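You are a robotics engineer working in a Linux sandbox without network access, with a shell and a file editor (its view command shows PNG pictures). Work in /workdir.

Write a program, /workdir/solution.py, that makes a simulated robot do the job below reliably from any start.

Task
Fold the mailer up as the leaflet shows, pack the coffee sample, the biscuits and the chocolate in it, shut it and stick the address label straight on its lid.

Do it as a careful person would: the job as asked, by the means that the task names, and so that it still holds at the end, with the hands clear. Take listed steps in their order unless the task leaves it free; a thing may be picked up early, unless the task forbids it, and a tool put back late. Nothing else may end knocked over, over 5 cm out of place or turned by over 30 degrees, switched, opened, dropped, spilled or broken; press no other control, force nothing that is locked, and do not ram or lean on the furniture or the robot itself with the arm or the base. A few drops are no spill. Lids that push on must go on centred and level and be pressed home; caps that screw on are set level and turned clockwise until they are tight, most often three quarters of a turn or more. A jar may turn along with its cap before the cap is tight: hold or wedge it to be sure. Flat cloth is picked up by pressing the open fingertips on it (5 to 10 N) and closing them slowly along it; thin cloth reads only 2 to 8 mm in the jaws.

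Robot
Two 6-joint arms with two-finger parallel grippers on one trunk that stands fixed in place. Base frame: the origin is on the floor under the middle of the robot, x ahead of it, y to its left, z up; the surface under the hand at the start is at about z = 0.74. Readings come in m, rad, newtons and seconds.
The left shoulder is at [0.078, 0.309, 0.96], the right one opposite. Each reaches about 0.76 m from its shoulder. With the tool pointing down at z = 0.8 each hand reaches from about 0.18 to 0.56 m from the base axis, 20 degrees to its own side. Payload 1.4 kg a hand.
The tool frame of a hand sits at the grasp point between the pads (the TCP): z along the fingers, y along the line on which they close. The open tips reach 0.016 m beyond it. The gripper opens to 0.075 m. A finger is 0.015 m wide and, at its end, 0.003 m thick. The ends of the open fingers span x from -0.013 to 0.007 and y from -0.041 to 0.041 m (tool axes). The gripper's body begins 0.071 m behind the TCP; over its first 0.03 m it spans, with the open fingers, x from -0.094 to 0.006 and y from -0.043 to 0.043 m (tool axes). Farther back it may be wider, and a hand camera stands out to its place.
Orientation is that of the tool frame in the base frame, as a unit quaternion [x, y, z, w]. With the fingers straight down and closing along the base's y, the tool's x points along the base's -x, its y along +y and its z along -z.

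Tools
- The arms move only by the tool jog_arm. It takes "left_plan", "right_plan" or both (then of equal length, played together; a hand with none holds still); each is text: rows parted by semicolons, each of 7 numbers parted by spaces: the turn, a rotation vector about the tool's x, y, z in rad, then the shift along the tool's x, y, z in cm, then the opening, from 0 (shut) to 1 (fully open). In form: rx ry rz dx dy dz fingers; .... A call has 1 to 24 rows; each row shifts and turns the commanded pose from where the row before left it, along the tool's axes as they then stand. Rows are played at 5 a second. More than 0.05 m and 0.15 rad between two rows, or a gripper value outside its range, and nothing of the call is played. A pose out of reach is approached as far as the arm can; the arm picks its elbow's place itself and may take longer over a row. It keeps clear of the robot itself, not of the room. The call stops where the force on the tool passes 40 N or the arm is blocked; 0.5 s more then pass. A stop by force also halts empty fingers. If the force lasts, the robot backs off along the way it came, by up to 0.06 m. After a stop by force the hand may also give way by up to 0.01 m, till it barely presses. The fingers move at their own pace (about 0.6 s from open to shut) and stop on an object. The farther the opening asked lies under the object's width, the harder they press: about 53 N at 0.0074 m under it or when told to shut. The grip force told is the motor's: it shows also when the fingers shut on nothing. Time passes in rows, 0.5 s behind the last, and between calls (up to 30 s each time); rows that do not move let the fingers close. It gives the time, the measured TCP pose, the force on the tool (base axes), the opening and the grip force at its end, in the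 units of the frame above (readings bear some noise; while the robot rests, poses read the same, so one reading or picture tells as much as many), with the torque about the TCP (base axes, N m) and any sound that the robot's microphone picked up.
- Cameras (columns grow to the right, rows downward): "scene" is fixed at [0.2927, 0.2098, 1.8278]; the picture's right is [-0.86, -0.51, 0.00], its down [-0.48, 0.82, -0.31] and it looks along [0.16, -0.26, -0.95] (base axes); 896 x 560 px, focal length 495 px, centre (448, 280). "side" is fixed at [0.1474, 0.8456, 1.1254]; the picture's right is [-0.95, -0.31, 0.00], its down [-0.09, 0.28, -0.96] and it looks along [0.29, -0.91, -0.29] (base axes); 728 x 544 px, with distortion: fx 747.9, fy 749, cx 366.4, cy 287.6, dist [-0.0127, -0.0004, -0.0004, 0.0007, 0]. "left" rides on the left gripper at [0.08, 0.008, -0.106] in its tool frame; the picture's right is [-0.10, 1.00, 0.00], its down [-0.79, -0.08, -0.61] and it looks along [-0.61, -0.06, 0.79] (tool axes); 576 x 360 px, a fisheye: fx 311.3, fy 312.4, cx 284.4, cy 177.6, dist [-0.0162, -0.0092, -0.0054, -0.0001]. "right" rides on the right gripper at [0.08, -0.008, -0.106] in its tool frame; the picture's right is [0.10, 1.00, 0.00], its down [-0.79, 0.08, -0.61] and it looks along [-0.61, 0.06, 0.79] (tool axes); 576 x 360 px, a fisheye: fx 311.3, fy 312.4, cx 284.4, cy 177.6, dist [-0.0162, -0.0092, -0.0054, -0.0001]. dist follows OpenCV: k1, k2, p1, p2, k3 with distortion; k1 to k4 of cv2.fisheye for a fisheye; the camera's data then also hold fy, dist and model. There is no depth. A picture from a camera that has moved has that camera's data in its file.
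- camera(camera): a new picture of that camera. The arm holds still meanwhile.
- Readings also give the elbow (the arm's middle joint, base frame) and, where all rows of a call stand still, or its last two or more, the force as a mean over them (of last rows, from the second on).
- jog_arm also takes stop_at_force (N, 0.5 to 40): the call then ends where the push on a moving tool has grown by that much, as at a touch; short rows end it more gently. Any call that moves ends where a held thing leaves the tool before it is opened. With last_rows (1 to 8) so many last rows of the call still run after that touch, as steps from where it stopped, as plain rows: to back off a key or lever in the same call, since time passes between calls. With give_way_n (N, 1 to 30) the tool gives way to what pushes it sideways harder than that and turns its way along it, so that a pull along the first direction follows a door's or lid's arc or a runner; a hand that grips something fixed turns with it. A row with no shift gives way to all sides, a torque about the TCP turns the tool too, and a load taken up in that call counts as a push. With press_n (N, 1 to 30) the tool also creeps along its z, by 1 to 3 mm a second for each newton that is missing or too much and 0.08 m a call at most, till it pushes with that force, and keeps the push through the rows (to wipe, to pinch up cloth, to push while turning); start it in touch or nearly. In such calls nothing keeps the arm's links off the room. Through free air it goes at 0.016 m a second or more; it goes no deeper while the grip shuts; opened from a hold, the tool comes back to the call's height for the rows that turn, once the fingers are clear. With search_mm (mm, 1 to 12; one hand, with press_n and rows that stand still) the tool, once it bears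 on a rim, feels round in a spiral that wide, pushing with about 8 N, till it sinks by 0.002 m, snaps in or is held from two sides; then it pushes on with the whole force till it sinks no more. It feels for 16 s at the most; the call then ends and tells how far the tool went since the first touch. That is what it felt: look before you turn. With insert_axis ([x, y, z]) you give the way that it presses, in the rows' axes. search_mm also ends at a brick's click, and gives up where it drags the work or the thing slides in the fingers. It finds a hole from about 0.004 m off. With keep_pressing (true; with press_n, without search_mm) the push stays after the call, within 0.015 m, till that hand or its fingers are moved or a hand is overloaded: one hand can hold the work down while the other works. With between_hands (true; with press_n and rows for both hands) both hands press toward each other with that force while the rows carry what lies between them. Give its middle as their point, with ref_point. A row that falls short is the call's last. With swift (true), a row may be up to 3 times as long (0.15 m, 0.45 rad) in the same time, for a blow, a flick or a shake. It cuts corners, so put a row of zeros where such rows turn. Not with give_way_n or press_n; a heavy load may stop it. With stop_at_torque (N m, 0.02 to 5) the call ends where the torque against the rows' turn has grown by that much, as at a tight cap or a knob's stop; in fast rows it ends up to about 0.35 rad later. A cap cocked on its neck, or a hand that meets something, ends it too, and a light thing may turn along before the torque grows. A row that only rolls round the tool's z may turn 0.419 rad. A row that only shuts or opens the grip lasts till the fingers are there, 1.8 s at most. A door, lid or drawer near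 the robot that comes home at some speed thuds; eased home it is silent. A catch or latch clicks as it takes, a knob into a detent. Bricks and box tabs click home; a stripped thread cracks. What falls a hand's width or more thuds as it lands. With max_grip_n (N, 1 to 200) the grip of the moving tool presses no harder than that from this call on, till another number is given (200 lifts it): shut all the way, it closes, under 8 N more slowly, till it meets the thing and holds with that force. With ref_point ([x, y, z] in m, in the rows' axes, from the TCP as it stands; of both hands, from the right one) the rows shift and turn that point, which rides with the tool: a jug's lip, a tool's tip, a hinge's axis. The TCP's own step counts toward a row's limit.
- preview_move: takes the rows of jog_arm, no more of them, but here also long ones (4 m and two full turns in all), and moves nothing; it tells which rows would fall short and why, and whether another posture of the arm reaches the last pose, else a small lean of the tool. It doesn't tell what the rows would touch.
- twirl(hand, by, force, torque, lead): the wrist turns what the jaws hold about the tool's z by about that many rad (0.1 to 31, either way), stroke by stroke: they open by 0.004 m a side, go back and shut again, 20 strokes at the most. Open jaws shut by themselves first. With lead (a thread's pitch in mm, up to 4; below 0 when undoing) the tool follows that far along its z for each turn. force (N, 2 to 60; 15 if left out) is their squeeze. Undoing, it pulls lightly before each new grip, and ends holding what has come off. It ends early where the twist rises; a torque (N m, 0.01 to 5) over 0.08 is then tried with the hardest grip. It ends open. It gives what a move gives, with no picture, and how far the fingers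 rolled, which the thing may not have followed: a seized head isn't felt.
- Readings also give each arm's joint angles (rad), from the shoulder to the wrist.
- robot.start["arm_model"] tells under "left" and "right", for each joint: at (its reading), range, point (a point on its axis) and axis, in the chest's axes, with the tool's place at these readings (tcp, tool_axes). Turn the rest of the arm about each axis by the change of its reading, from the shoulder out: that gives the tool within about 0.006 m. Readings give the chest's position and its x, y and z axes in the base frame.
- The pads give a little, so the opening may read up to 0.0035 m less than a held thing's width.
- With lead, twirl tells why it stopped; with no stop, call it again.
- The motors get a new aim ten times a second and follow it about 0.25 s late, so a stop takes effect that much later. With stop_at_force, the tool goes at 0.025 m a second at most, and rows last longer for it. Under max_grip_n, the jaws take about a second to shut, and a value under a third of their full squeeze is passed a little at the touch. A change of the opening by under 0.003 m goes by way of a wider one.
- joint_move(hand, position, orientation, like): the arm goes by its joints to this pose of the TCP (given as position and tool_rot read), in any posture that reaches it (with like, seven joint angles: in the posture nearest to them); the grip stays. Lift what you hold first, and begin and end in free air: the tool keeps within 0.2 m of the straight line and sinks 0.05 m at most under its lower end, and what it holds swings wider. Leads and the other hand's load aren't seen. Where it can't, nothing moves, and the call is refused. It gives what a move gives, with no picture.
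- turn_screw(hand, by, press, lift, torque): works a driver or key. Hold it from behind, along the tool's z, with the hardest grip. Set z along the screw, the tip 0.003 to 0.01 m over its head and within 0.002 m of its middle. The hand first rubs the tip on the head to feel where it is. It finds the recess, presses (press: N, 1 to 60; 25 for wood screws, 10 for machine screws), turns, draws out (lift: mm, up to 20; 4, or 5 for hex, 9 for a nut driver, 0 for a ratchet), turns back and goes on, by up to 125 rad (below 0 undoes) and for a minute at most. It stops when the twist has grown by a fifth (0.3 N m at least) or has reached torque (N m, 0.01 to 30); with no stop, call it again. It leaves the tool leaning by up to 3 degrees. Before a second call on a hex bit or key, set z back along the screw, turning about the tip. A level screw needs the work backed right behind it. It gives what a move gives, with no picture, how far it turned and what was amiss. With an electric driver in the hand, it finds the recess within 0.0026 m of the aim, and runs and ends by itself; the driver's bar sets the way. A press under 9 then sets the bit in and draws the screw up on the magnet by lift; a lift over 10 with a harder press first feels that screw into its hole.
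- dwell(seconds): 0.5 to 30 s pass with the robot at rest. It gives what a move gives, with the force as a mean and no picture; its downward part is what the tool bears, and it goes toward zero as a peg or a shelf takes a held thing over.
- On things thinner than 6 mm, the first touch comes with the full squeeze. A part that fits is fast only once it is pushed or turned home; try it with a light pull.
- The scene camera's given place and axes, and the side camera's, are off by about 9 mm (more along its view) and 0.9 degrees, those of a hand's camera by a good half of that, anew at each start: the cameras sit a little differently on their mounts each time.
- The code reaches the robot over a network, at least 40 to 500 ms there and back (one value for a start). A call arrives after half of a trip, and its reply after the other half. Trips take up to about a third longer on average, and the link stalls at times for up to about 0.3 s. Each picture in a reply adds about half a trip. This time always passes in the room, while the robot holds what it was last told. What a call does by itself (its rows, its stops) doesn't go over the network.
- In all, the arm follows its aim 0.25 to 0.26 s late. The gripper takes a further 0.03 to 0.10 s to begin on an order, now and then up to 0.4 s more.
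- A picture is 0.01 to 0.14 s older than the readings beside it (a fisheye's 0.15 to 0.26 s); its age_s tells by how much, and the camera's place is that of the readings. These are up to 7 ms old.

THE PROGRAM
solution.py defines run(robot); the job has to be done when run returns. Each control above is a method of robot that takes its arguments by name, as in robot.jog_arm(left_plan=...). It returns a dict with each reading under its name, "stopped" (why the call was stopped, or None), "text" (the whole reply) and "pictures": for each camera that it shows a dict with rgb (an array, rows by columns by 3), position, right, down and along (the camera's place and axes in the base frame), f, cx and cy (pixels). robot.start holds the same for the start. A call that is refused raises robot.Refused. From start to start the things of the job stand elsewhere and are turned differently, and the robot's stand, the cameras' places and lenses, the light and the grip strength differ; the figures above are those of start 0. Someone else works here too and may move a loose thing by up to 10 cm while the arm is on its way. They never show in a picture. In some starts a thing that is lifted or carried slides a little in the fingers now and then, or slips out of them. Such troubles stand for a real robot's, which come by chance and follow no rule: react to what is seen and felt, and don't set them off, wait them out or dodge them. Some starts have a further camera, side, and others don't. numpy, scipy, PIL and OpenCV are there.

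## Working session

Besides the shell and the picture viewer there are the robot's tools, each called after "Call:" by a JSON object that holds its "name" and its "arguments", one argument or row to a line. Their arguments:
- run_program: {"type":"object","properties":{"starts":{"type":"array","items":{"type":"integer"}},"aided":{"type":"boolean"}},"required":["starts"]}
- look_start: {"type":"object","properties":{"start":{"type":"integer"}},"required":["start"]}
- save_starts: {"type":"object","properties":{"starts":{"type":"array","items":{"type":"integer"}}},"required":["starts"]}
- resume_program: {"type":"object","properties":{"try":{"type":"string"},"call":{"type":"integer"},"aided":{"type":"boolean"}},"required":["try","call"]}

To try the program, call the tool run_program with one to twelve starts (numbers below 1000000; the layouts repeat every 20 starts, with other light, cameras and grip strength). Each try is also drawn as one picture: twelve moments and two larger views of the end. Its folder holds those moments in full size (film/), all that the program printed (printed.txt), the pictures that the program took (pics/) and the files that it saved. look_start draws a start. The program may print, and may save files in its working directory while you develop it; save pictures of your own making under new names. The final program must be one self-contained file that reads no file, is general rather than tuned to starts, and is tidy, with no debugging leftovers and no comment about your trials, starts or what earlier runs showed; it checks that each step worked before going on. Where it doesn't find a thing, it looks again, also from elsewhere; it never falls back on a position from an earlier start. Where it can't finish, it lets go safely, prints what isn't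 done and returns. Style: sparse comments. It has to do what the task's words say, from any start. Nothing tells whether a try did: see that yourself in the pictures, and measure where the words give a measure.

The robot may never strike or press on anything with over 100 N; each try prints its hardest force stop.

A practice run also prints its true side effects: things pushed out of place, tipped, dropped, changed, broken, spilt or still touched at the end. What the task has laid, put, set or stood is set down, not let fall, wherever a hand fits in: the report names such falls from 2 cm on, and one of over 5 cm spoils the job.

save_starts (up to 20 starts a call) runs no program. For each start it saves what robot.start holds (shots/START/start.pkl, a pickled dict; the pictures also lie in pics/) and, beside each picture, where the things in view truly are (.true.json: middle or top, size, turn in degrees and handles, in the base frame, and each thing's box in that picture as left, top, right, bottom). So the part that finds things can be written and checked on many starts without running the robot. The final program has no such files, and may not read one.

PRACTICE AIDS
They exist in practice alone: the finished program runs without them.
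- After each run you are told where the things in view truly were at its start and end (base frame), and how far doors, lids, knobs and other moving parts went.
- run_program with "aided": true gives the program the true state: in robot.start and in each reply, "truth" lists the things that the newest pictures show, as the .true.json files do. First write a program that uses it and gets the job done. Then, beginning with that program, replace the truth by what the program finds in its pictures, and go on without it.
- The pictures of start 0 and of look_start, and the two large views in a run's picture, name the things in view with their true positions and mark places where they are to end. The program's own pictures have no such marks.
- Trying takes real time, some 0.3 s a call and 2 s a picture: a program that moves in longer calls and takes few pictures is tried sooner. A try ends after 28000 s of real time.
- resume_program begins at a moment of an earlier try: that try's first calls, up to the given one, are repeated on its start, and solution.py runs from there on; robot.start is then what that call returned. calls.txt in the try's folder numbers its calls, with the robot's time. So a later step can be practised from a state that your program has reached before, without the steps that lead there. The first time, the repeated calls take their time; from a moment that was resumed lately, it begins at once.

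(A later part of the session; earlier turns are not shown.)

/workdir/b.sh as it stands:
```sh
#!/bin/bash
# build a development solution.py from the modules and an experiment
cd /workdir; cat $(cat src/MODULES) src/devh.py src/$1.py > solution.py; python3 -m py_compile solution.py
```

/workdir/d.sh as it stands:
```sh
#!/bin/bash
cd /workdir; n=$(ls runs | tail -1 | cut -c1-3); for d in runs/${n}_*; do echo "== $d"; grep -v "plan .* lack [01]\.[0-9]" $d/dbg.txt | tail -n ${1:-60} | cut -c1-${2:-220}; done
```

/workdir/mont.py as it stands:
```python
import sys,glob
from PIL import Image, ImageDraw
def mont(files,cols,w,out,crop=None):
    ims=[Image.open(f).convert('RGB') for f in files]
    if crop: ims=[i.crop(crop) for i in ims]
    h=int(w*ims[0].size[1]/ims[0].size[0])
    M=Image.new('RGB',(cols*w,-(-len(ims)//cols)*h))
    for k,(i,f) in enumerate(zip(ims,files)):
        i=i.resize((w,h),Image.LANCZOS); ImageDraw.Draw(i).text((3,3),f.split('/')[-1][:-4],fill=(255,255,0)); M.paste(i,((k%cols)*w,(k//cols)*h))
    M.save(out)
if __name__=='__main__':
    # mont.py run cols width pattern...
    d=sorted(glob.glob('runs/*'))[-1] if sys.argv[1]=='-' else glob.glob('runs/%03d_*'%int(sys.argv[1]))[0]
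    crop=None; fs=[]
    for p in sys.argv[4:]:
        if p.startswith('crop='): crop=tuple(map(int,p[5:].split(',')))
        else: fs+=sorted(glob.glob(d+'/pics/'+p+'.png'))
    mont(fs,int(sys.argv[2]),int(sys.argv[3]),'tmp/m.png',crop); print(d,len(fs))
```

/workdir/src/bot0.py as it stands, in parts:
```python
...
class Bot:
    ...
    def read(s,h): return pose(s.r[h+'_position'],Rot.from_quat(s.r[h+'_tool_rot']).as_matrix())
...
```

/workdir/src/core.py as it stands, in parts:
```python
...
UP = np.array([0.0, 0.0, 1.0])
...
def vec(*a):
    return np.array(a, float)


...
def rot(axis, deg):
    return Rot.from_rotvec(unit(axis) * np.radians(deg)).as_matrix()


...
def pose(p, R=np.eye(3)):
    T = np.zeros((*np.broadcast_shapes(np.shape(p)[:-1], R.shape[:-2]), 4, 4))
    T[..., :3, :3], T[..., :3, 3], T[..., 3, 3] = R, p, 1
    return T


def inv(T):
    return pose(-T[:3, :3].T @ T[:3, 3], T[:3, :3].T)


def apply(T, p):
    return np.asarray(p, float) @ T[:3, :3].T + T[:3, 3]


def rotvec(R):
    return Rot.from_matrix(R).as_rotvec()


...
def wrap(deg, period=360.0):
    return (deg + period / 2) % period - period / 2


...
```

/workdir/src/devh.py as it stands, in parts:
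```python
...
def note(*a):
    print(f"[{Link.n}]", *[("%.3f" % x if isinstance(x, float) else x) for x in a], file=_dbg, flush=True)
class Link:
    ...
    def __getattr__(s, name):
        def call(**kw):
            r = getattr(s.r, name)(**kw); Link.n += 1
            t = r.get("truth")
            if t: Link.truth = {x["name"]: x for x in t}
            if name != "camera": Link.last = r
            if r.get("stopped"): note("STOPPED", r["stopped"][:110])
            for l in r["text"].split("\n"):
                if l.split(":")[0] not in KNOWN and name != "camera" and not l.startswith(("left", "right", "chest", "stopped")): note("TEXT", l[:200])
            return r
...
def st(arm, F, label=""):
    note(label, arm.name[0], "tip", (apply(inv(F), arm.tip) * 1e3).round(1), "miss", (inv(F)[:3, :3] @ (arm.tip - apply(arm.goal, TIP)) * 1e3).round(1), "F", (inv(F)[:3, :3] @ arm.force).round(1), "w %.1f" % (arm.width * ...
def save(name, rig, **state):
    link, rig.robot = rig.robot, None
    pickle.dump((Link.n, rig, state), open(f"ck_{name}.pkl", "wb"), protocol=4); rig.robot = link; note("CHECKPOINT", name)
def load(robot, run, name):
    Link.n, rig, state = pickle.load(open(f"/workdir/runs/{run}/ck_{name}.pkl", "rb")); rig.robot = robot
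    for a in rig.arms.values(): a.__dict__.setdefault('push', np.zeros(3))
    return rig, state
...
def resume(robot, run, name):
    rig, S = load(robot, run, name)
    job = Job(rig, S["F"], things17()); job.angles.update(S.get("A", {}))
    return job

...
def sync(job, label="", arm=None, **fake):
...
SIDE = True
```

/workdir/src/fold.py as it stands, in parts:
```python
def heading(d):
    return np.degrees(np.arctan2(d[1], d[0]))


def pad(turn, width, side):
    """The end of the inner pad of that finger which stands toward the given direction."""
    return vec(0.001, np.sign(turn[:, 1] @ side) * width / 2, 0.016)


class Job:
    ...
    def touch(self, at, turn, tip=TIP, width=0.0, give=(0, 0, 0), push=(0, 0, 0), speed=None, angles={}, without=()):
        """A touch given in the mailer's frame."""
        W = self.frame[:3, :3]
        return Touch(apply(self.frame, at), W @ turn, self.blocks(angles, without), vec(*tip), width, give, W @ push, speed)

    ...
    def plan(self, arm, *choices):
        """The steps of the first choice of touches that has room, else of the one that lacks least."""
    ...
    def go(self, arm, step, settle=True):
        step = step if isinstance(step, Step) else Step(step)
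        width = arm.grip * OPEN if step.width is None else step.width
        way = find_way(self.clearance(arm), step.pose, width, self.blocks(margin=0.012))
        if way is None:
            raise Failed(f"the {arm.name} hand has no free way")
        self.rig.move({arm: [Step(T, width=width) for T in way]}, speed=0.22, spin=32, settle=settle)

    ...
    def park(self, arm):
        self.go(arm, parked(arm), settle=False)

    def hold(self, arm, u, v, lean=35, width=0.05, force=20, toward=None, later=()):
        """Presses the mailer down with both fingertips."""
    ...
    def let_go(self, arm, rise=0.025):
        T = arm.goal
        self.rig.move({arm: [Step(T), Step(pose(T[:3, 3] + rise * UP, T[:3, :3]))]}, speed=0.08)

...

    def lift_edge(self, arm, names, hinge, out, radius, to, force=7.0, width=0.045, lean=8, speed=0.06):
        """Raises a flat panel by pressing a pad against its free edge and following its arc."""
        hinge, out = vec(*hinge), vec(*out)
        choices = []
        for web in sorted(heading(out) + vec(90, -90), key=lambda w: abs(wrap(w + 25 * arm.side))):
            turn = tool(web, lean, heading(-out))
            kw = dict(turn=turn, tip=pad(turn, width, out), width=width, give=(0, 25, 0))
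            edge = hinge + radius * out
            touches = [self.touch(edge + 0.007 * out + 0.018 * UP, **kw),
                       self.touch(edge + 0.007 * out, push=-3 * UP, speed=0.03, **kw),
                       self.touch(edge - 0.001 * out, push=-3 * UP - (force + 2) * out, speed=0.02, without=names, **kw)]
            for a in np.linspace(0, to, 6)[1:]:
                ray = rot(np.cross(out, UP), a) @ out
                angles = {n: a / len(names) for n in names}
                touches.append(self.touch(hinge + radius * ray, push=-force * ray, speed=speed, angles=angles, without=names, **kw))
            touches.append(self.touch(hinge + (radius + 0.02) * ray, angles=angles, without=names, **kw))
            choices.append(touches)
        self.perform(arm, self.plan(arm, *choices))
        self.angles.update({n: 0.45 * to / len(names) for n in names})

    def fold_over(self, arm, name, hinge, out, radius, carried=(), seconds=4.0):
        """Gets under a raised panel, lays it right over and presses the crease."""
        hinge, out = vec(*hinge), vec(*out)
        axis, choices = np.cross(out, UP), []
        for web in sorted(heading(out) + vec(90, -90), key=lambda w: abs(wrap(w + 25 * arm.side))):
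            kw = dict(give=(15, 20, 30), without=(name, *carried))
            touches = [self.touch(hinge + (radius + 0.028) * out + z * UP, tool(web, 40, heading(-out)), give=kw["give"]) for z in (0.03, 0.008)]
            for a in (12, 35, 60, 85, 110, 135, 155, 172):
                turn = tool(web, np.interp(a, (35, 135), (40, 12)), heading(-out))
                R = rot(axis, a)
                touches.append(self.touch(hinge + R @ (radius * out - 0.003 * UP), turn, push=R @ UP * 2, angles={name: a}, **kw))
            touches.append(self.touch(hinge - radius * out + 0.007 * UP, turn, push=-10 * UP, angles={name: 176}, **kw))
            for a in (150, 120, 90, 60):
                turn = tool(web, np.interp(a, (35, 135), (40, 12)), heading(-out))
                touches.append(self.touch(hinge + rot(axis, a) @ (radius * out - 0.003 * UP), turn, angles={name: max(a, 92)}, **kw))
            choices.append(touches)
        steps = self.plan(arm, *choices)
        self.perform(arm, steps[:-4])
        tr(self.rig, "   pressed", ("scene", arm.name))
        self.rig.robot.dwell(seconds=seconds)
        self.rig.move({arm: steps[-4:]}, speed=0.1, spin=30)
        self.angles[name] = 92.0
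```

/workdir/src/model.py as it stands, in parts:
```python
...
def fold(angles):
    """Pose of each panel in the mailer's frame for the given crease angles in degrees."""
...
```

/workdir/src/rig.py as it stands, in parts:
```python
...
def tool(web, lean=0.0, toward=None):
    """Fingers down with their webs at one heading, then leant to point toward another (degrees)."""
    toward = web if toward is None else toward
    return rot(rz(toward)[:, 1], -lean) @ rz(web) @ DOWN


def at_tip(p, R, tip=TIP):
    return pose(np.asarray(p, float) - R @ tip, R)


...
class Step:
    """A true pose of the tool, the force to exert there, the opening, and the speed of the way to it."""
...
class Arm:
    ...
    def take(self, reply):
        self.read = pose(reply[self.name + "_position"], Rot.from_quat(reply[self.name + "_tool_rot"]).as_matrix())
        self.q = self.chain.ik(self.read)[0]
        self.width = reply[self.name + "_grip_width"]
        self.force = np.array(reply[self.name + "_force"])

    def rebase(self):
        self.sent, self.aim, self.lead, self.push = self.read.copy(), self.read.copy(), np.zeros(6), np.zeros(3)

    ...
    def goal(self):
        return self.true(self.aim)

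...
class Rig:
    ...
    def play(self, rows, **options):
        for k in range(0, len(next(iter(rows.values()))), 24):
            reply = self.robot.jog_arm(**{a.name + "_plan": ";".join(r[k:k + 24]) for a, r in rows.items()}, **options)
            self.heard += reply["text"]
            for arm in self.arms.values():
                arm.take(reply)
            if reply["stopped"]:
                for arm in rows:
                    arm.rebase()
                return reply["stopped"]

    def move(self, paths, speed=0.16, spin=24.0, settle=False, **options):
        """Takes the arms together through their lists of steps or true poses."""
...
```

```bash
cd /workdir; sed -i 's#tail -n ${1:-60} $d/dbg.txt#grep -v "plan .* lack [01]\\.[0-9]" $d/dbg.txt | tail -n ${1:-60}#' d.sh; ./d.sh
```

```text
== runs/024_start17
[43] lifted right back ear {'force': 13} [0.342, -0.032, 0.742] -11.000 0 Rbackear=2
[58] lifted right front ear {'force': 13, 'lean': 16} [0.342, -0.032, 0.742] -11.000 0 Rfrontear=3
[74] lifted left back ear {'force': 7, 'lean': 16} [0.342, -0.032, 0.742] -11.000 0 Rbackear=2
[90] lifted left front ear {'force': 10, 'lean': 1, 'width': 0.03} [0.342, -0.032, 0.742] -11.000 0 Rfrontear=3
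```

```bash
cd /workdir; cat > src/x2.py <<'E'
def main(robot):
    job=resume(robot,'007_start17','cal'); rig=job.rig
    L,R=rig.left,rig.right
    def perform(arm,steps,speed=0.08):
        job.go(arm,steps[0])
        for k,s in enumerate(steps[1:]):
            rig.move({arm:s},speed=speed,spin=30)
            if FAKE: continue
            rig.robot.camera(camera=arm.name); a=Link.truth.get('mailer '+name,{}).get('now')
            st(arm,job.frame,f'{k} ear {a} tilt {np.degrees(rotvec(arm.pose[:3,:3]@arm.goal[:3,:3].T)).round(1)}')
    for s,arm,other,u,nm,kw in ((-1,R,L,0.09,'back',dict(force=7)),(-1,R,L,-0.09,'front',dict(force=12))):
        name=arm.name+f' {nm} ear'
        job.hold(other,u*0.9,-s*0.04,30)
        job.perform=perform
        job.lift_edge(arm,[name],(u,s*0.09,0),(0,s,0),0.054,45,**kw)
        del job.perform
        job.let_go(other); job.park(arm)
E
./b.sh x2; python3 fake.py 2>&1 | tail -1
```

```text
robot time 47 s, cpu 2 s
```

Call:
{"name": "resume_program", "arguments": {
  "try": "007_start17",
  "call": 28,
  "aided": true
}}

```text
start 17: the program ran to its end; ended at 143 s after 59 calls; force stops 0; side effects: none; picture: runs/025_start17/film.png
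truly, at the start (base frame, m): mailer middle [0.341, -0.033, 0.741], turned -101.0 degrees; coffee sample middle [0.593, 0.288, 0.756], turned 88.0 degrees; mailer inside top [0.345, -0.034, 0.743], turned -101.0 degrees; biscuits middle [0.499, 0.302, 0.756], turned 79.0 degrees; chocolate middle [0.407, 0.305, 0.756], turned 87.0 degrees; address label middle [0.436, -0.362, 0.815], turned -101.0 degrees; mailer right outer wall middle [0.317, -0.16, 0.741], turned to -0.0 degrees (shut 90.0, open 0.0); mailer right wall top middle [0.309, -0.198, 0.741], turned to 0.0 degrees (shut 90.0, open 0.0); mailer right front ear middle [0.228, -0.13, 0.741], turned to -0.0 degrees (shut 90.0, open 0.0); mailer right back ear middle [0.41, -0.165, 0.741], turned to 0.0 degrees (shut 90.0, open 0.0); mailer front wall middle [0.249, -0.015, 0.741], turned to 0.0 degrees (shut 90.0, open 0.0); mailer back wall middle [0.434, -0.051, 0.741], turned to -0.0 degrees (shut 90.0, open 0.0); mailer right inner wall middle [0.302, -0.235, 0.741], turned to 0.0 degrees (shut 90.0, open 0.0); mailer right lid wing middle [0.504, -0.176, 0.741], turned to 0.0 degrees (shut 90.0, open 0.0); mailer left outer wall middle [0.366, 0.093, 0.741], turned to -0.0 degrees (shut 90.0, open 0.0); mailer lid middle [0.525, -0.069, 0.741], turned to -0.0 degrees (shut 90.0, open 0.0)
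truly, at the end (base frame, m): mailer middle [0.342, -0.033, 0.742], turned -101.0 degrees; coffee sample middle [0.593, 0.288, 0.756], turned 88.0 degrees; mailer inside top [0.346, -0.034, 0.743], turned -101.0 degrees; biscuits middle [0.499, 0.302, 0.756], turned 79.0 degrees; chocolate middle [0.407, 0.305, 0.756], turned 87.0 degrees; address label middle [0.436, -0.362, 0.815], turned -101.0 degrees; mailer front wall middle [0.249, -0.015, 0.742], turned to 0.0 degrees (shut 90.0, open 0.0); mailer left front ear middle [0.272, 0.099, 0.742], turned to 0.0 degrees (shut 90.0, open 0.0); mailer left outer wall middle [0.366, 0.093, 0.742], turned to 0.0 degrees (shut 90.0, open 0.0); mailer left wall top middle [0.374, 0.132, 0.742], turned to -0.0 degrees (shut 90.0, open 0.0); mailer right front ear middle [0.228, -0.13, 0.743], turned to 3.4 degrees (shut 90.0, open 0.0); mailer left inner wall middle [0.381, 0.169, 0.742], turned to -0.0 degrees (shut 90.0, open 0.0); mailer back wall middle [0.435, -0.051, 0.742], turned to -0.0 degrees (shut 90.0, open 0.0); mailer left back ear middle [0.455, 0.063, 0.742], turned to 0.1 degrees (shut 90.0, open 0.0); mailer right outer wall middle [0.317, -0.16, 0.742], turned to 0.0 degrees (shut 90.0, open 0.0); mailer right wall top middle [0.31, -0.198, 0.742], turned to -0.0 degrees (shut 90.0, open 0.0)
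truly, parts that move: mailer right outer wall turns from 90 (shut) to 0 (open) degrees: -0 at the start, -0 to -0 on the way, 0 at the end; mailer right wall top turns from 90 (shut) to 0 (open) degrees: 0 at the start, 0 to 0 on the way, -0 at the end; mailer right front ear turns from 90 (shut) to 0 (open) degrees: -0 at the start, -0 to 14.2 on the way, 3.4 at the end; mailer right back ear turns from 90 (shut) to 0 (open) degrees: 0 at the start, 0 to 25.3 on the way, 8.5 at the end; mailer front wall turns from 90 (shut) to 0 (open) degrees: 0 at the start, 0 to 0 on the way, 0 at the end; mailer back wall turns from 90 (shut) to 0 (open) degrees: -0 at the start, -0 to -0 on the way, -0 at the end; mailer right inner wall turns from 90 (shut) to 0 (open) degrees: 0 at the start, 0 to 0 on the way, -0 at the end; mailer right lid wing turns from 90 (shut) to 0 (open) degrees: 0 at the start, 0 to 0 on the way, 0 at the end
```

```bash
cd /workdir; ./d.sh; python3 mont.py - 4 380 '*_right' crop=140,60,330,200
```

```text
== runs/025_start17
[42] 0 ear 0.0 tilt [-0.2  0.7 -0.2] r tip [  86.3 -129.8    3.1] miss [-4.7 -1.1 -0. ] F [-3.4 -1.5  7.8] w 45.0
[44] 1 ear -0.0 tilt [ 1.   0.4 -0.3] r tip [  88.3 -116.3    4.5] miss [-2.7  4.4  1.3] F [ -2.7 -10.3   3.4] w 45.6
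[46] 2 ear 3.9 tilt [ 0.8  0.6 -0.3] r tip [  89.5 -117.5    9.7] miss [-1.5  3.6 -1.9] F [ 4.3 -2.6 -2.7] w 45.4
[48] 3 ear 11.7 tilt [0.2 0.3 0.2] r tip [  88.8 -116.4   16.5] miss [-2.2  2.6 -3.3] F [ 1.4 -6.  -2.3] w 45.4
[50] 4 ear 16.6 tilt [-0.4  0.6  0.2] r tip [  88.9 -115.5   20.8] miss [-2.1  0.3 -6.8] F [-0.5 -6.6 -1.8] w 45.4
[52] 5 ear 25.3 tilt [-1.   0.6  0.1] r tip [  88.9 -112.9   27.9] miss [-2.1 -1.5 -7. ] F [-3.4 -5.7 -0.8] w 45.4
[54] 6 ear 8.5 tilt [-1.4  0.7  0. ] r tip [  88.7 -109.8   33.2] miss [-2.3 -3.9 -8.1] F [-2.7 -3.3 -1.2] w 45.2
[56] 7 ear 8.5 tilt [0.5 0.2 0.2] r tip [  88.4 -119.2   55.8] miss [-2.6  0.8  0.3] F [ 4.9  2.2 -1.1] w 45.0
[71] 0 ear 0.0 tilt [-0.3  0.   0.1] r tip [ -86.2 -128.5    6.1] miss [2.9 0.2 3.3] F [-2.1 -1.2  6.9] w 45.0
[73] 1 ear -0.0 tilt [ 0.6  0.  -1.4] r tip [ -85.1 -116.5    6.7] miss [3.9 4.2 3.9] F [ -2.6 -17.3   6.1] w 46.2
[75] 2 ear 3.8 tilt [-0.3 -0.5 -0.3] r tip [ -85.2 -117.3    9.4] miss [ 3.8  3.8 -2. ] F [ 4.7 -7.  -2.1] w 45.8
[77] 3 ear 14.2 tilt [-0.3 -1.  -0.7] r tip [ -85.1 -116.5   18.2] miss [ 3.9  2.6 -1.5] F [ 4.8 -6.1 -0.2] w 45.7
[79] 4 ear 3.4 tilt [ 6.7 -5.5 -0.5] r tip [-70.5 -78.3  36.2] miss [18.5 37.6  8.5] F [ 0.5  0.6 -1.6] w 44.8
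[81] 5 ear 3.4 tilt [ 8.3 -5.3 -0.4] r tip [-70.8 -67.2  44.7] miss [18.2 44.2  9.8] F [-0.6 -2.3 -2.5] w 44.8
[83] 6 ear 3.4 tilt [ 6.3 -4.3 -0.5] r tip [-74.1 -71.1  46.7] miss [14.9 34.8  5.4] F [-2.3 -2.3 -2. ] w 44.8
[85] 7 ear 3.4 tilt [1.  0.5 0. ] r tip [ -90.9 -118.1   56.3] miss [-1.9  1.9  0.8] F [ 2.3  2.3 -1.1] w 44.8
runs/025_start17 16
```

View /workdir/tmp/m.png

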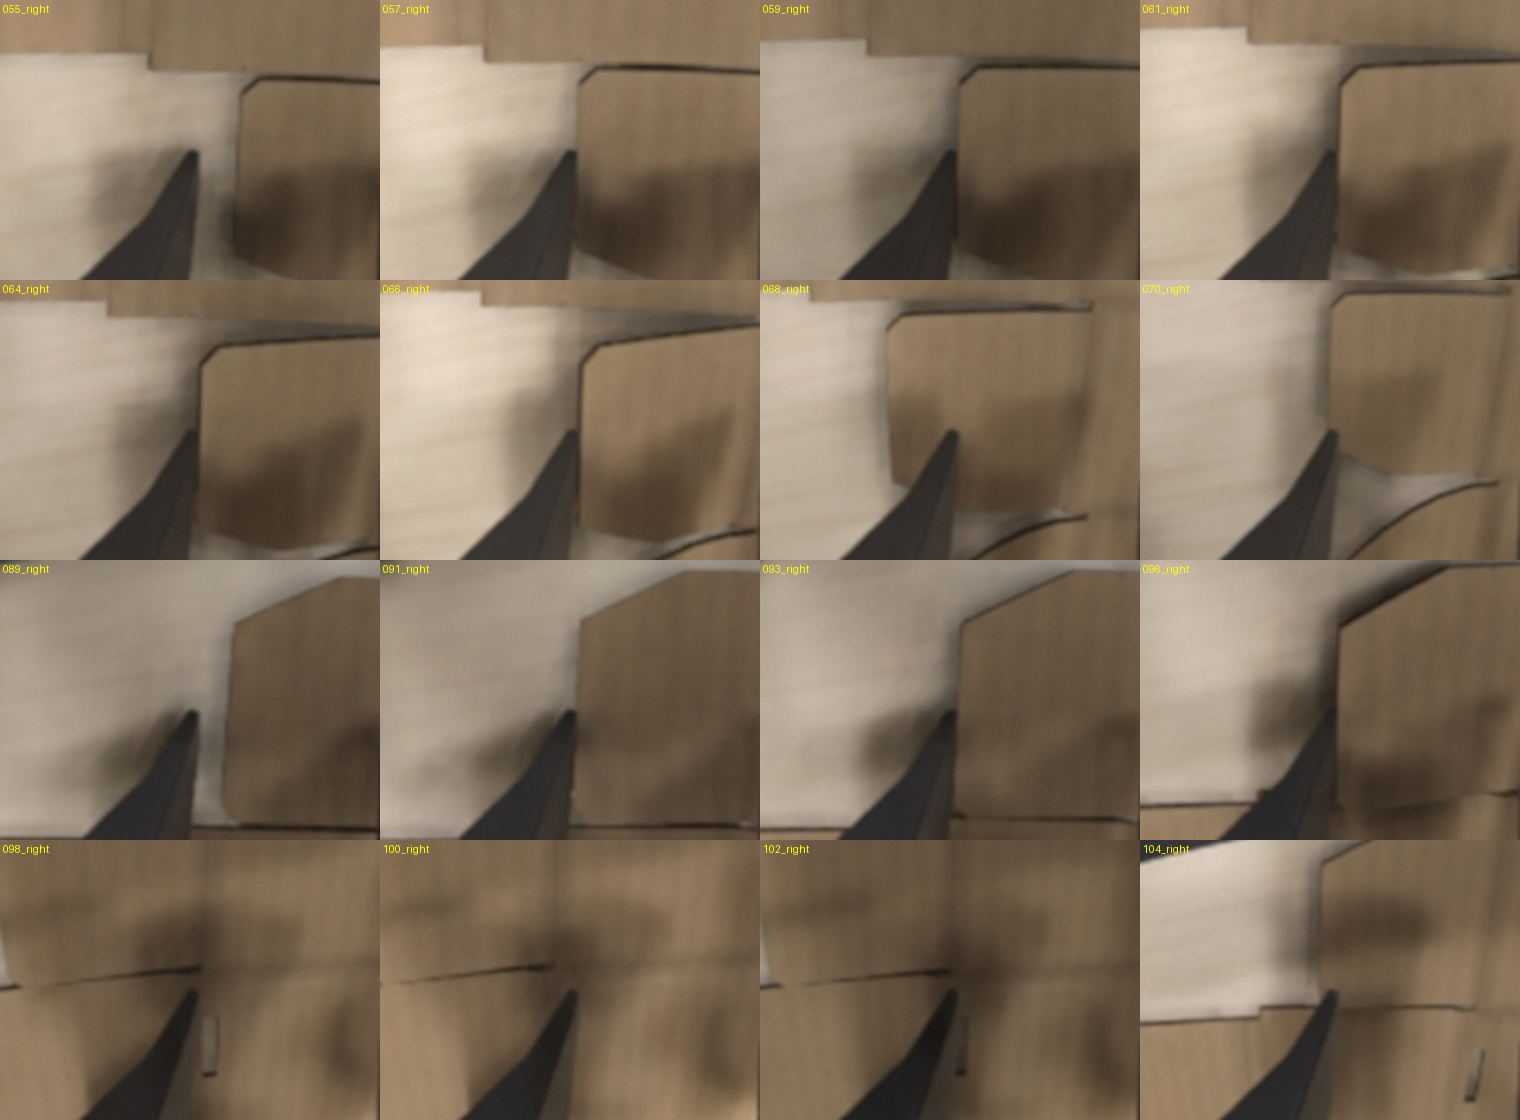

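```bash
cd /workdir; python3 - <<'E'
s=open('src/fold.py').read()
a=s.index("    def lift_edge"); b=s.index("    def fold_over")
s=s[:a]+'''    def lift_edge(self, arm, names, hinge, out, radius, to, force=7.0, width=0.045, lean=8, speed=0.06, lift=3.0, down=(8, 5)):
        """Raises a flat panel by pressing a pad against its free edge and following its arc."""
        hinge, out = vec(*hinge), vec(*out)
        axis, choices = np.cross(out, UP), []
        for web in sorted(heading(out) + vec(90, -90), key=lambda w: abs(wrap(w + 25 * arm.side))):
            turn = tool(web, lean, heading(-out))
            kw = dict(turn=turn, tip=pad(turn, width, out), width=width, give=(0, 25, 0))
            edge = hinge + radius * out
            touches = [self.touch(edge + 0.007 * out + 0.018 * UP, **kw),
                       self.touch(edge + 0.007 * out, push=-down[0] * UP, speed=0.03, **kw),
                       self.touch(edge - 0.001 * out, push=-down[1] * UP - (force + down[1]) * out, speed=0.02, without=names, **kw)]
            for a in np.linspace(0, to, 7)[1:]:
                R = rot(axis, a)
                angles = {n: a / len(names) for n in names}
                push = R @ (min(a / 20, 1) * lift * UP - force * out)
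                touches.append(self.touch(hinge + radius * R @ out, push=push, speed=speed, angles=angles, without=names, **kw))
            touches.append(self.touch(hinge + (radius + 0.02) * R @ out, angles=angles, without=names, **kw))
            choices.append(touches)
        self.perform(arm, self.plan(arm, *choices))
        self.angles.update({n: 0.45 * to / len(names) for n in names})

'''+s[b:]
open('src/fold.py','w').write(s)
E
cat > src/x2.py <<'E'
def main(robot):
    job=resume(robot,'007_start17','cal'); rig=job.rig
    L,R=rig.left,rig.right
    global SIDE; SIDE=False
    for s,arm,other,u,nm,kw in ((-1,R,L,0.09,'back',dict(force=7)),(-1,R,L,-0.09,'front',dict(force=10)),(1,L,R,0.09,'back',dict(force=10)),(1,L,R,-0.09,'front',dict(force=7))):
        name=arm.name+f' {nm} ear'
        try:
            job.hold(other,u*0.9,-s*0.04,30)
            job.lift_edge(arm,[name],(u,s*0.09,0),(0,s,0),0.054,55,**kw)
            sync(job,f'lifted {name} {kw}',arm,**{name:10})
            job.lift_edge(arm,[name],(u,s*0.09,0),(0,s,0),0.054,75,force=3,lean=18,down=(4,1))
            sync(job,f'again',arm,**{name:10})
        except Failed as e: note(e)
        job.let_go(other); job.park(arm)
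E
./b.sh x2; python3 fake.py 2>&1 | tail -1
```

```text
robot time 95 s, cpu 6 s
```

Call:
{"name": "resume_program", "arguments": {
  "try": "007_start17",
  "call": 28,
  "aided": true
}}

```text
start 17: the program ran to its end; ended at 224 s after 96 calls; force stops 1, the hardest at 40 N; side effects: none; picture: runs/026_start17/film.png
truly, at the start (base frame, m): mailer middle [0.341, -0.033, 0.741], turned -101.0 degrees; coffee sample middle [0.593, 0.288, 0.756], turned 88.0 degrees; mailer inside top [0.345, -0.034, 0.743], turned -101.0 degrees; biscuits middle [0.499, 0.302, 0.756], turned 79.0 degrees; chocolate middle [0.407, 0.305, 0.756], turned 87.0 degrees; address label middle [0.436, -0.362, 0.815], turned -101.0 degrees; mailer right outer wall middle [0.317, -0.16, 0.741], turned to -0.0 degrees (shut 90.0, open 0.0); mailer right wall top middle [0.309, -0.198, 0.741], turned to 0.0 degrees (shut 90.0, open 0.0); mailer right front ear middle [0.228, -0.13, 0.741], turned to -0.0 degrees (shut 90.0, open 0.0); mailer right back ear middle [0.41, -0.165, 0.741], turned to 0.0 degrees (shut 90.0, open 0.0); mailer front wall middle [0.249, -0.015, 0.741], turned to 0.0 degrees (shut 90.0, open 0.0); mailer back wall middle [0.434, -0.051, 0.741], turned to -0.0 degrees (shut 90.0, open 0.0); mailer right inner wall middle [0.302, -0.235, 0.741], turned to 0.0 degrees (shut 90.0, open 0.0); mailer right lid wing middle [0.504, -0.176, 0.741], turned to 0.0 degrees (shut 90.0, open 0.0); mailer left outer wall middle [0.366, 0.093, 0.741], turned to -0.0 degrees (shut 90.0, open 0.0); mailer lid middle [0.525, -0.069, 0.741], turned to -0.0 degrees (shut 90.0, open 0.0)
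truly, at the end (base frame, m): mailer middle [0.341, -0.042, 0.742], turned -100.0 degrees; coffee sample middle [0.593, 0.288, 0.756], turned 88.0 degrees; mailer inside top [0.345, -0.042, 0.743], turned -100.0 degrees; biscuits middle [0.499, 0.302, 0.756], turned 79.0 degrees; chocolate middle [0.407, 0.305, 0.756], turned 87.0 degrees; address label middle [0.436, -0.362, 0.815], turned -101.0 degrees; mailer front wall middle [0.248, -0.025, 0.742], turned to 0.0 degrees (shut 90.0, open 0.0); mailer right front ear middle [0.229, -0.135, 0.757], turned to 36.9 degrees (shut 90.0, open 0.0); mailer right outer wall middle [0.318, -0.169, 0.742], turned to 0.0 degrees (shut 90.0, open 0.0); mailer left front ear middle [0.269, 0.089, 0.743], turned to 3.1 degrees (shut 90.0, open 0.0); mailer back wall middle [0.434, -0.058, 0.742], turned to -0.0 degrees (shut 90.0, open 0.0); mailer left outer wall middle [0.363, 0.085, 0.742], turned to 0.0 degrees (shut 90.0, open 0.0); mailer right wall top middle [0.311, -0.207, 0.742], turned to 0.0 degrees (shut 90.0, open 0.0); mailer right back ear middle [0.413, -0.168, 0.757], turned to 35.7 degrees (shut 90.0, open 0.0); mailer left wall top middle [0.37, 0.124, 0.742], turned to 0.0 degrees (shut 90.0, open 0.0); mailer left back ear middle [0.453, 0.056, 0.742], turned to 0.3 degrees (shut 90.0, open 0.0)
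truly, parts that move: mailer right outer wall turns from 90 (shut) to 0 (open) degrees: -0 at the start, -0 to 0.1 on the way, 0 at the end; mailer right wall top turns from 90 (shut) to 0 (open) degrees: 0 at the start, 0 to 0 on the way, 0 at the end; mailer right front ear turns from 90 (shut) to 0 (open) degrees: -0 at the start, -0 to 37.3 on the way, 36.9 at the end; mailer right back ear turns from 90 (shut) to 0 (open) degrees: 0 at the start, 0 to 36 on the way, 35.7 at the end; mailer front wall turns from 90 (shut) to 0 (open) degrees: 0 at the start, 0 to 0 on the way, 0 at the end; mailer back wall turns from 90 (shut) to 0 (open) degrees: -0 at the start, -0 to -0 on the way, -0 at the end; mailer right inner wall turns from 90 (shut) to 0 (open) degrees: 0 at the start, 0 to 0 on the way, 0 at the end; mailer right lid wing turns from 90 (shut) to 0 (open) degrees: 0 at the start, 0 to 0.2 on the way, 0.2 at the end
```

```bash
cd /workdir; ./d.sh
```

```text
== runs/026_start17
[43] lifted right back ear {'force': 7} [0.341, -0.033, 0.742] -11.000 0 Rbackear=18
[51] again [0.341, -0.033, 0.742] -11.000 0 Rbackear=36
[67] lifted right front ear {'force': 10} [0.342, -0.033, 0.742] -11.000 0 Rfrontear=5
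[75] again [0.342, -0.033, 0.742] -11.000 0 Rfrontear=37
[89] STOPPED stopped in row 4 (left hand): the force on the tool passed its limit at 40 N (the readings are from after the 
[91] lifted left back ear {'force': 10} [0.342, -0.033, 0.742] -11.000 0 Rbackear=36
[99] again [0.341, -0.037, 0.742] -10.000 0 Rbackear=36
[115] lifted left front ear {'force': 7} [0.34, -0.042, 0.742] -10.000 0 Rbackear=36 Rfrontear=37
[122] again [0.34, -0.042, 0.742] -10.000 0 Lfrontear=3 Rbackear=36 Rfrontear=37
```

```bash
cd /workdir; cat runs/026_start17/printed.txt | head; sed -n 86,92p runs/026_start17/calls.txt; ls runs/026_start17/ runs/026_start17/film; ls runs/026_start17/pics | grep png | tr '\n' ' '; python3 - <<'E'
import pickle
s=pickle.load(open('/workdir/shots/17/start.pkl','rb')); print(s.keys())
E
```

```text
86 167.2 s jog_arm
87 168.2 s jog_arm
88 169.2 s jog_arm
89 170.8 s jog_arm
90 171.1 s camera
91 171.4 s camera
92 173.1 s jog_arm
runs/026_start17/:
calls.txt
dbg.txt
film
film.png
pics
printed.txt
solution.py

runs/026_start17/film:
00_60s.png
01_77s.png
02_92s.png
03_102s.png
04_114s.png
05_130s.png
06_141s.png
07_153s.png
08_171s.png
09_191s.png
10_209s.png
11_224s.png
055_scene.png 056_right.png 064_scene.png 065_right.png 084_scene.png 085_right.png 093_scene.png 094_right.png 111_scene.png 112_left.png 120_scene.png 121_left.png 138_scene.png 139_left.png 145_scene.png 146_left.png dict_keys(['stopped', 'text', 'time_s', 'left_position', 'left_tool_rot', 'left_force', 'left_moment', 'left_grip_width', 'left_grasp_force', 'left_joint angles', 'left_elbow', 'right_position', 'right_tool_rot', 'right_force', 'right_moment', 'right_grip_width', 'right_grasp_force', 'right_joint angles', 'right_elbow', 'chest position', 'chest axes', 'pictures', 'arm_model'])
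```

```bash
cd /workdir; python3 - <<'E'
from PIL import Image
d='runs/026_start17/'
a=Image.open(d+'film/08_171s.png').convert('RGB'); print(a.size)
M=Image.new('RGB',(1400,440))
M.paste(a.resize((int(440*a.size[0]/a.size[1]),440)),(0,0)); M.paste(Image.open(d+'pics/112_left.png').convert('RGB').resize((704,440)),(700,0)); M.save('tmp/m.png')
E
```

```text
(640, 400)
```

View /workdir/tmp/m.png

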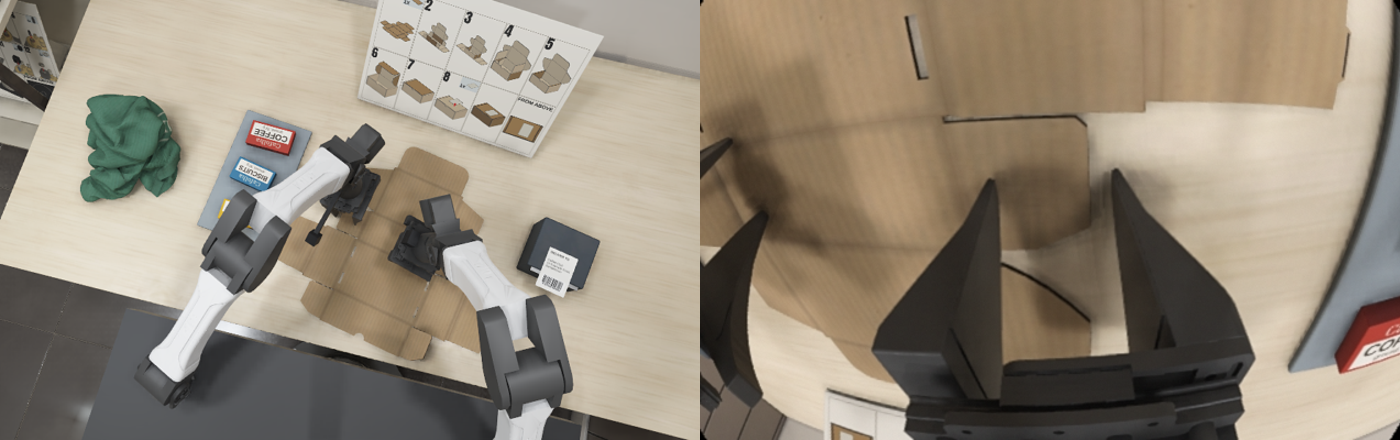

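```bash
cd /workdir; python3 - <<'E'
s=open('src/fold.py').read()
s=s.replace('''                       self.touch(edge + 0.007 * out, push=-down[0] * UP, speed=0.03, **kw),
''','''                       self.touch(edge + 0.007 * out + 0.005 * UP, speed=0.04, **kw),
                       self.touch(edge + 0.007 * out, push=-down[0] * UP, speed=0.006, **kw),
                       self.touch(edge + 0.007 * out, push=-down[1] * UP, **kw),
''')
open('src/fold.py','w').write(s)
s=open('src/devh.py').read()
s=s.replace('r["stopped"][:110]','r["stopped"][:400]')
open('src/devh.py','w').write(s)
E
cat > src/x2.py <<'E'
def main(robot):
    job=resume(robot,'007_start17','cal'); rig=job.rig
    L,R=rig.left,rig.right
    global SIDE; SIDE=False
    def perform(arm,steps,speed=0.08):
        job.go(arm,steps[0])
        for k,s in enumerate(steps[1:]):
            rig.move({arm:s},speed=speed,spin=30)
            if FAKE: continue
            rig.robot.camera(camera=arm.name); a=Link.truth.get('mailer '+name,{}).get('now')
            st(arm,job.frame,f'{k} ear {a} tilt {np.degrees(rotvec(arm.pose[:3,:3]@arm.goal[:3,:3].T)).round(1)}')
    for s,arm,other,u,nm,kw in ((1,L,R,0.09,'back',dict(force=7,down=(8,4))),(1,L,R,-0.09,'front',dict(force=7,down=(8,4)))):
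        name=arm.name+f' {nm} ear'
        try:
            job.hold(other,u*0.9,-s*0.04,30)
            if nm=='back': job.perform=perform
            job.lift_edge(arm,[name],(u,s*0.09,0),(0,s,0),0.054,55,**kw)
            if nm=='back': del job.perform
            sync(job,f'lifted {name} {kw}',arm,**{name:10})
            job.lift_edge(arm,[name],(u,s*0.09,0),(0,s,0),0.054,75,force=3,lean=18,down=(4,1))
            sync(job,f'again',arm,**{name:10})
        except Failed as e: note(e)
        if nm=='back': job.let_go(other)
        job.park(arm)
    if FAKE: return
    note('preview',rig.robot.r.preview_move(right_plan='0 0 0 0 0 0 1'))
    st(R,job.frame,'holding')
    rig.move({L:pose((0.3,0.3,0.80),tool(0))})
    rig.move({L:pose((0.3,0.3,0.68),tool(0))},speed=0.03)
    st(R,job.frame,'after stop'); st(L,job.frame)
    rig.move({R:Step(R.goal,(0,0,-20))}); st(R,job.frame,'zero row')
    rig.move({L:pose((0.3,0.3,0.85),tool(0))}); st(L,job.frame)
    T=L.aim; r=rig.robot.joint_move(hand='left',position=list(T[:3,3]),orientation=list(Rot.from_matrix(T[:3,:3]).as_quat())); L.take(r); st(L,job.frame,'joint move');  st(R,job.frame); note(r['text'][:200])
E
./b.sh x2; python3 fake.py 2>&1 | tail -1
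```

```text
robot time 52 s, cpu 4 s
```

Call:
{"name": "resume_program", "arguments": {
  "try": "007_start17",
  "call": 28,
  "aided": true
}}

```text
start 17: the program ran to its end; ended at 163 s after 71 calls; force stops 1, the hardest at 45 N; side effects: gift box is still touched; gift box front is still touched; picture: runs/027_start17/film.png
truly, at the start (base frame, m): mailer middle [0.341, -0.033, 0.741], turned -101.0 degrees; coffee sample middle [0.593, 0.288, 0.756], turned 88.0 degrees; mailer inside top [0.345, -0.034, 0.743], turned -101.0 degrees; biscuits middle [0.499, 0.302, 0.756], turned 79.0 degrees; chocolate middle [0.407, 0.305, 0.756], turned 87.0 degrees; address label middle [0.436, -0.362, 0.815], turned -101.0 degrees; mailer right outer wall middle [0.317, -0.16, 0.741], turned to -0.0 degrees (shut 90.0, open 0.0); mailer right wall top middle [0.309, -0.198, 0.741], turned to 0.0 degrees (shut 90.0, open 0.0); mailer right front ear middle [0.228, -0.13, 0.741], turned to -0.0 degrees (shut 90.0, open 0.0); mailer right back ear middle [0.41, -0.165, 0.741], turned to 0.0 degrees (shut 90.0, open 0.0); mailer front wall middle [0.249, -0.015, 0.741], turned to 0.0 degrees (shut 90.0, open 0.0); mailer back wall middle [0.434, -0.051, 0.741], turned to -0.0 degrees (shut 90.0, open 0.0); mailer right inner wall middle [0.302, -0.235, 0.741], turned to 0.0 degrees (shut 90.0, open 0.0); mailer right lid wing middle [0.504, -0.176, 0.741], turned to 0.0 degrees (shut 90.0, open 0.0); mailer left outer wall middle [0.366, 0.093, 0.741], turned to -0.0 degrees (shut 90.0, open 0.0); mailer lid middle [0.525, -0.069, 0.741], turned to -0.0 degrees (shut 90.0, open 0.0)
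truly, at the end (base frame, m): mailer middle [0.342, -0.033, 0.742], turned -101.0 degrees; coffee sample middle [0.593, 0.288, 0.756], turned 88.0 degrees; mailer inside top [0.346, -0.034, 0.743], turned -101.0 degrees; biscuits middle [0.499, 0.302, 0.756], turned 79.0 degrees; chocolate middle [0.407, 0.305, 0.756], turned 87.0 degrees; address label middle [0.436, -0.362, 0.815], turned -101.0 degrees; mailer front wall middle [0.249, -0.015, 0.741], turned to 0.0 degrees (shut 90.0, open 0.0); mailer right front ear middle [0.228, -0.13, 0.742], turned to 0.0 degrees (shut 90.0, open 0.0); mailer right outer wall middle [0.317, -0.16, 0.742], turned to 0.0 degrees (shut 90.0, open 0.0); mailer right wall top middle [0.309, -0.198, 0.742], turned to -0.0 degrees (shut 90.0, open 0.0); mailer left front ear middle [0.272, 0.099, 0.742], turned to 0.1 degrees (shut 90.0, open 0.0); mailer right inner wall middle [0.302, -0.236, 0.742], turned to -0.0 degrees (shut 90.0, open 0.0); mailer left inner wall middle [0.381, 0.169, 0.742], turned to -0.0 degrees (shut 90.0, open 0.0); mailer back wall middle [0.435, -0.051, 0.742], turned to -0.0 degrees (shut 90.0, open 0.0); mailer right back ear middle [0.411, -0.165, 0.742], turned to 0.1 degrees (shut 90.0, open 0.0); mailer left outer wall middle [0.366, 0.093, 0.742], turned to 0.0 degrees (shut 90.0, open 0.0)
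truly, parts that move: mailer right outer wall turns from 90 (shut) to 0 (open) degrees: -0 at the start, -0 to -0 on the way, 0 at the end; mailer right wall top turns from 90 (shut) to 0 (open) degrees: 0 at the start, 0 to 0 on the way, -0 at the end; mailer right front ear turns from 90 (shut) to 0 (open) degrees: -0 at the start, -0 to -0 on the way, 0 at the end; mailer right back ear turns from 90 (shut) to 0 (open) degrees: 0 at the start, 0 to 0.1 on the way, 0.1 at the end; mailer front wall turns from 90 (shut) to 0 (open) degrees: 0 at the start, 0 to 0 on the way, 0 at the end; mailer back wall turns from 90 (shut) to 0 (open) degrees: -0 at the start, -0 to -0 on the way, -0 at the end; mailer right inner wall turns from 90 (shut) to 0 (open) degrees: 0 at the start, 0 to 0 on the way, -0 at the end; mailer right lid wing turns from 90 (shut) to 0 (open) degrees: 0 at the start, 0 to 0.1 on the way, 0.1 at the end
```

```bash
cd /workdir; ./d.sh 60 450
```

```text
== runs/027_start17
[41] 0 ear 0.0 tilt [-0.1 -0.6  0.4] l tip [ 93.5 129.7  11.8] miss [2.5 1.  3.7] F [-0.2 -0.5  2.3] w 45.1
[43] 1 ear 0.0 tilt [0.8 0.1 0.3] l tip [ 89.5 131.8   2.9] miss [-1.5  3.1 -0.2] F [-3.1  0.5 10.3] w 44.9
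[45] 2 ear 0.0 tilt [0.7 0.4 0.3] l tip [ 89.7 131.3   3.2] miss [-1.3  2.6  0.1] F [-7.3  1.   6.2] w 44.7
[47] 3 ear -0.0 tilt [-0.4  0.6  0.5] l tip [ 88.5 114.5   4.5] miss [-2.5 -6.2  1.4] F [-3.3 11.   5. ] w 46.0
[49] 4 ear 6.4 tilt [-0.4  0.1  0.3] l tip [ 89.1 116.1  10.8] miss [-1.9 -5.  -0.9] F [ 5.1  4.2 -1.2] w 45.5
[51] 5 ear 17.6 tilt [-0.4  0.2  0.1] l tip [ 89.3 114.3  19.3] miss [-1.7 -4.7 -0.8] F [ 5.5  5.9 -3.1] w 45.5
[53] 6 ear 26.7 tilt [-0.4  0.1 -0. ] l tip [ 89.1 111.1  28. ] miss [-1.9 -4.6 -0. ] F [ 5.7  7.2 -0.4] w 45.7
[55] 7 ear 11.7 tilt [-0.3 -0.1 -0.1] l tip [ 89.1 106.2  36.8] miss [-1.9 -4.8  1.5] F [-7.3  7.3  0.9] w 45.4
[57] 8 ear 11.7 tilt [-5.3 -0.3 -1.1] l tip [91.8 68.7 48.8] miss [  0.8 -36.6   6.9] F [-5.4  1.6 -0.2] w 44.9
[59] 9 ear 11.7 tilt [-4.6  0.9 -0.6] l tip [88.4 66.3 41.8] miss [ -2.6 -32.4  -5.6] F [-9.4  2.8  0.5] w 44.9
[61] 10 ear 11.7 tilt [-0.4 -0.2  0.2] l tip [ 93.8 111.   65. ] miss [2.8 0.8 1.3] F [ 5.9 -1.4 -1.9] w 44.9
[63] lifted left back ear {'force': 7, 'down': (8, 4)} [0.341, -0.033, 0.742] -11.000 0 Lbackear=12
[71] again [0.341, -0.033, 0.742] -11.000 0 Lbackear=38
[84] lifted left front ear {'force': 7, 'down': (8, 4)} [0.341, -0.033, 0.742] -11.000 0 
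[92] again [0.341, -0.033, 0.742] -11.000 0 
[93] preview {'stopped': None, 'text': 'every row is in reach', 'every row is in reach': '', 'truth': [{'name': 'mailer', 'centre': [0.341, -0.033, 0.742], 'size': [0.186, 0.118, 0.003], 'yaw': -101.0, 'tilt': 0, 'foot_top_z': [0.74, 0.743]}, {'name': 'coffee sample', 'centre': [0.593, 0.288, 0.756], 'size': [0.1, 0.056, 0.017], 'yaw': 88.0, 'tilt': 0, 'foot_top_z': [0.748, 0.765]}, {'name': 'mailer inside', 'top': [0.345, -0.034, 0.743], 'size':
[93] holding r tip [-83.7 -48.3   3.1] miss [-2.7 -3.7  1. ] F [-1.2 -2.1 20. ] w 49.9
[95] STOPPED stopped in row 17 (left hand): the force on the tool passed its limit at 45 N (the readings are from after the stop); the commanded pose is now the measured one
[95] after stop r tip [-82.2 -46.9   5. ] miss [-1.2 -2.2  3. ] F [ 0.1 -0.9  5. ] w 49.9
[95]  l tip [-92.9 318.4  -0.8] miss [0. 0. 0.] F [ 3.9 -0.4  3.1] w 44.9
[96] zero row r tip [-82.2 -46.8   5.1] miss [-1.2 -2.1  3.1] F [ 0.1 -1.3  3.3] w 49.9
[97]  l tip [-91.8 322.   90.6] miss [-1.9  1.3 -1.9] F [ 0.3 -0.6 -1.8] w 44.8
[98] joint move l tip [-90.5 321.2  93.6] miss [-0.6  0.4  1.1] F [-1.2  0.7 -0.9] w 44.8
[98]  r tip [-82.2 -46.8   5.2] miss [-1.2 -2.2  3.2] F [-0.4 -1.8  4.5] w 49.9
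[98] time_s: 162.8
left_position: [0.3154, 0.3027, 0.853]
left_tool_rot: [-0.007, 0.999, -0.007, -0.031]
left_force: [-1.0, 0.9, -0.9]
left_moment: [-0.05, -0.04, -0.02]
left_grip_width: 0.0448
left_grasp_
```

```bash
cd /workdir; sed -i 's/                for arm in rows:\n                    arm.rebase()/X/' src/rig.py; python3 - <<'E'
s=open('src/rig.py').read()
s=s.replace("""                for arm in rows:
                    arm.rebase()""","""                for arm in self.arms.values():
                    arm.rebase()""")
open('src/rig.py','w').write(s)
E
cat > src/x2.py <<'E'
def main(robot):
    job=resume(robot,'007_start17','cal'); rig=job.rig
    L,R=rig.left,rig.right
    global SIDE; SIDE=False
    def perform(arm,steps,speed=0.08):
        job.go(arm,steps[0])
        for k,s in enumerate(steps[1:]):
            rig.move({arm:s},speed=speed,spin=30)
            if FAKE or k>6: continue
            rig.robot.camera(camera=arm.name); a=Link.truth.get('mailer '+name,{}).get('now')
            st(arm,job.frame,f'{k} ear {a} tilt {np.degrees(rotvec(arm.pose[:3,:3]@arm.goal[:3,:3].T)).round(1)}')
    for s,arm,other,u,nm,kw in ((1,L,R,-0.09,'front',dict(force=7,down=(8,4))),):
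        name=arm.name+f' {nm} ear'
        job.hold(other,u*0.9,-s*0.04,30)
        job.perform=perform
        job.lift_edge(arm,[name],(u,s*0.09,0),(0,s,0),0.054,30,**kw)
        del job.perform
    job.let_go(other); job.park(other)
    for u,v in ((-0.09,0.16),(0.0,0.26),(0.09,0.16),(-0.14,0.0),(-0.09,0.12),(0.09,0.12)):
        for lean,w in ((0,0.0),(8,0.045),(0,0.045),(-8,0.045)):
            turn=tool(0,lean,-90); tip=pad(turn,w,vec(0,np.sign(lean)+.1,0))
            if w and (u,v)!=(-0.09,0.16): continue
            P=[job.frame@at_tip((u,v+(0.05 if w else 0),z),turn,tip) for z in (0.015,0.006,0)]
            job.go(L,Step(P[0],width=w)); rig.move({L:[Step(P[1],speed=0.03),Step(P[2],(0,0,-8),speed=0.006)]})
            note(u,v,lean,w,(apply(inv(job.frame)@L.pose,tip)*1e3).round(1),L.force.round(1))
            rig.move({L:P[0]})
E
./b.sh x2; python3 fake.py 2>&1 | tail -1
```

```text
robot time 70 s, cpu 7 s
```

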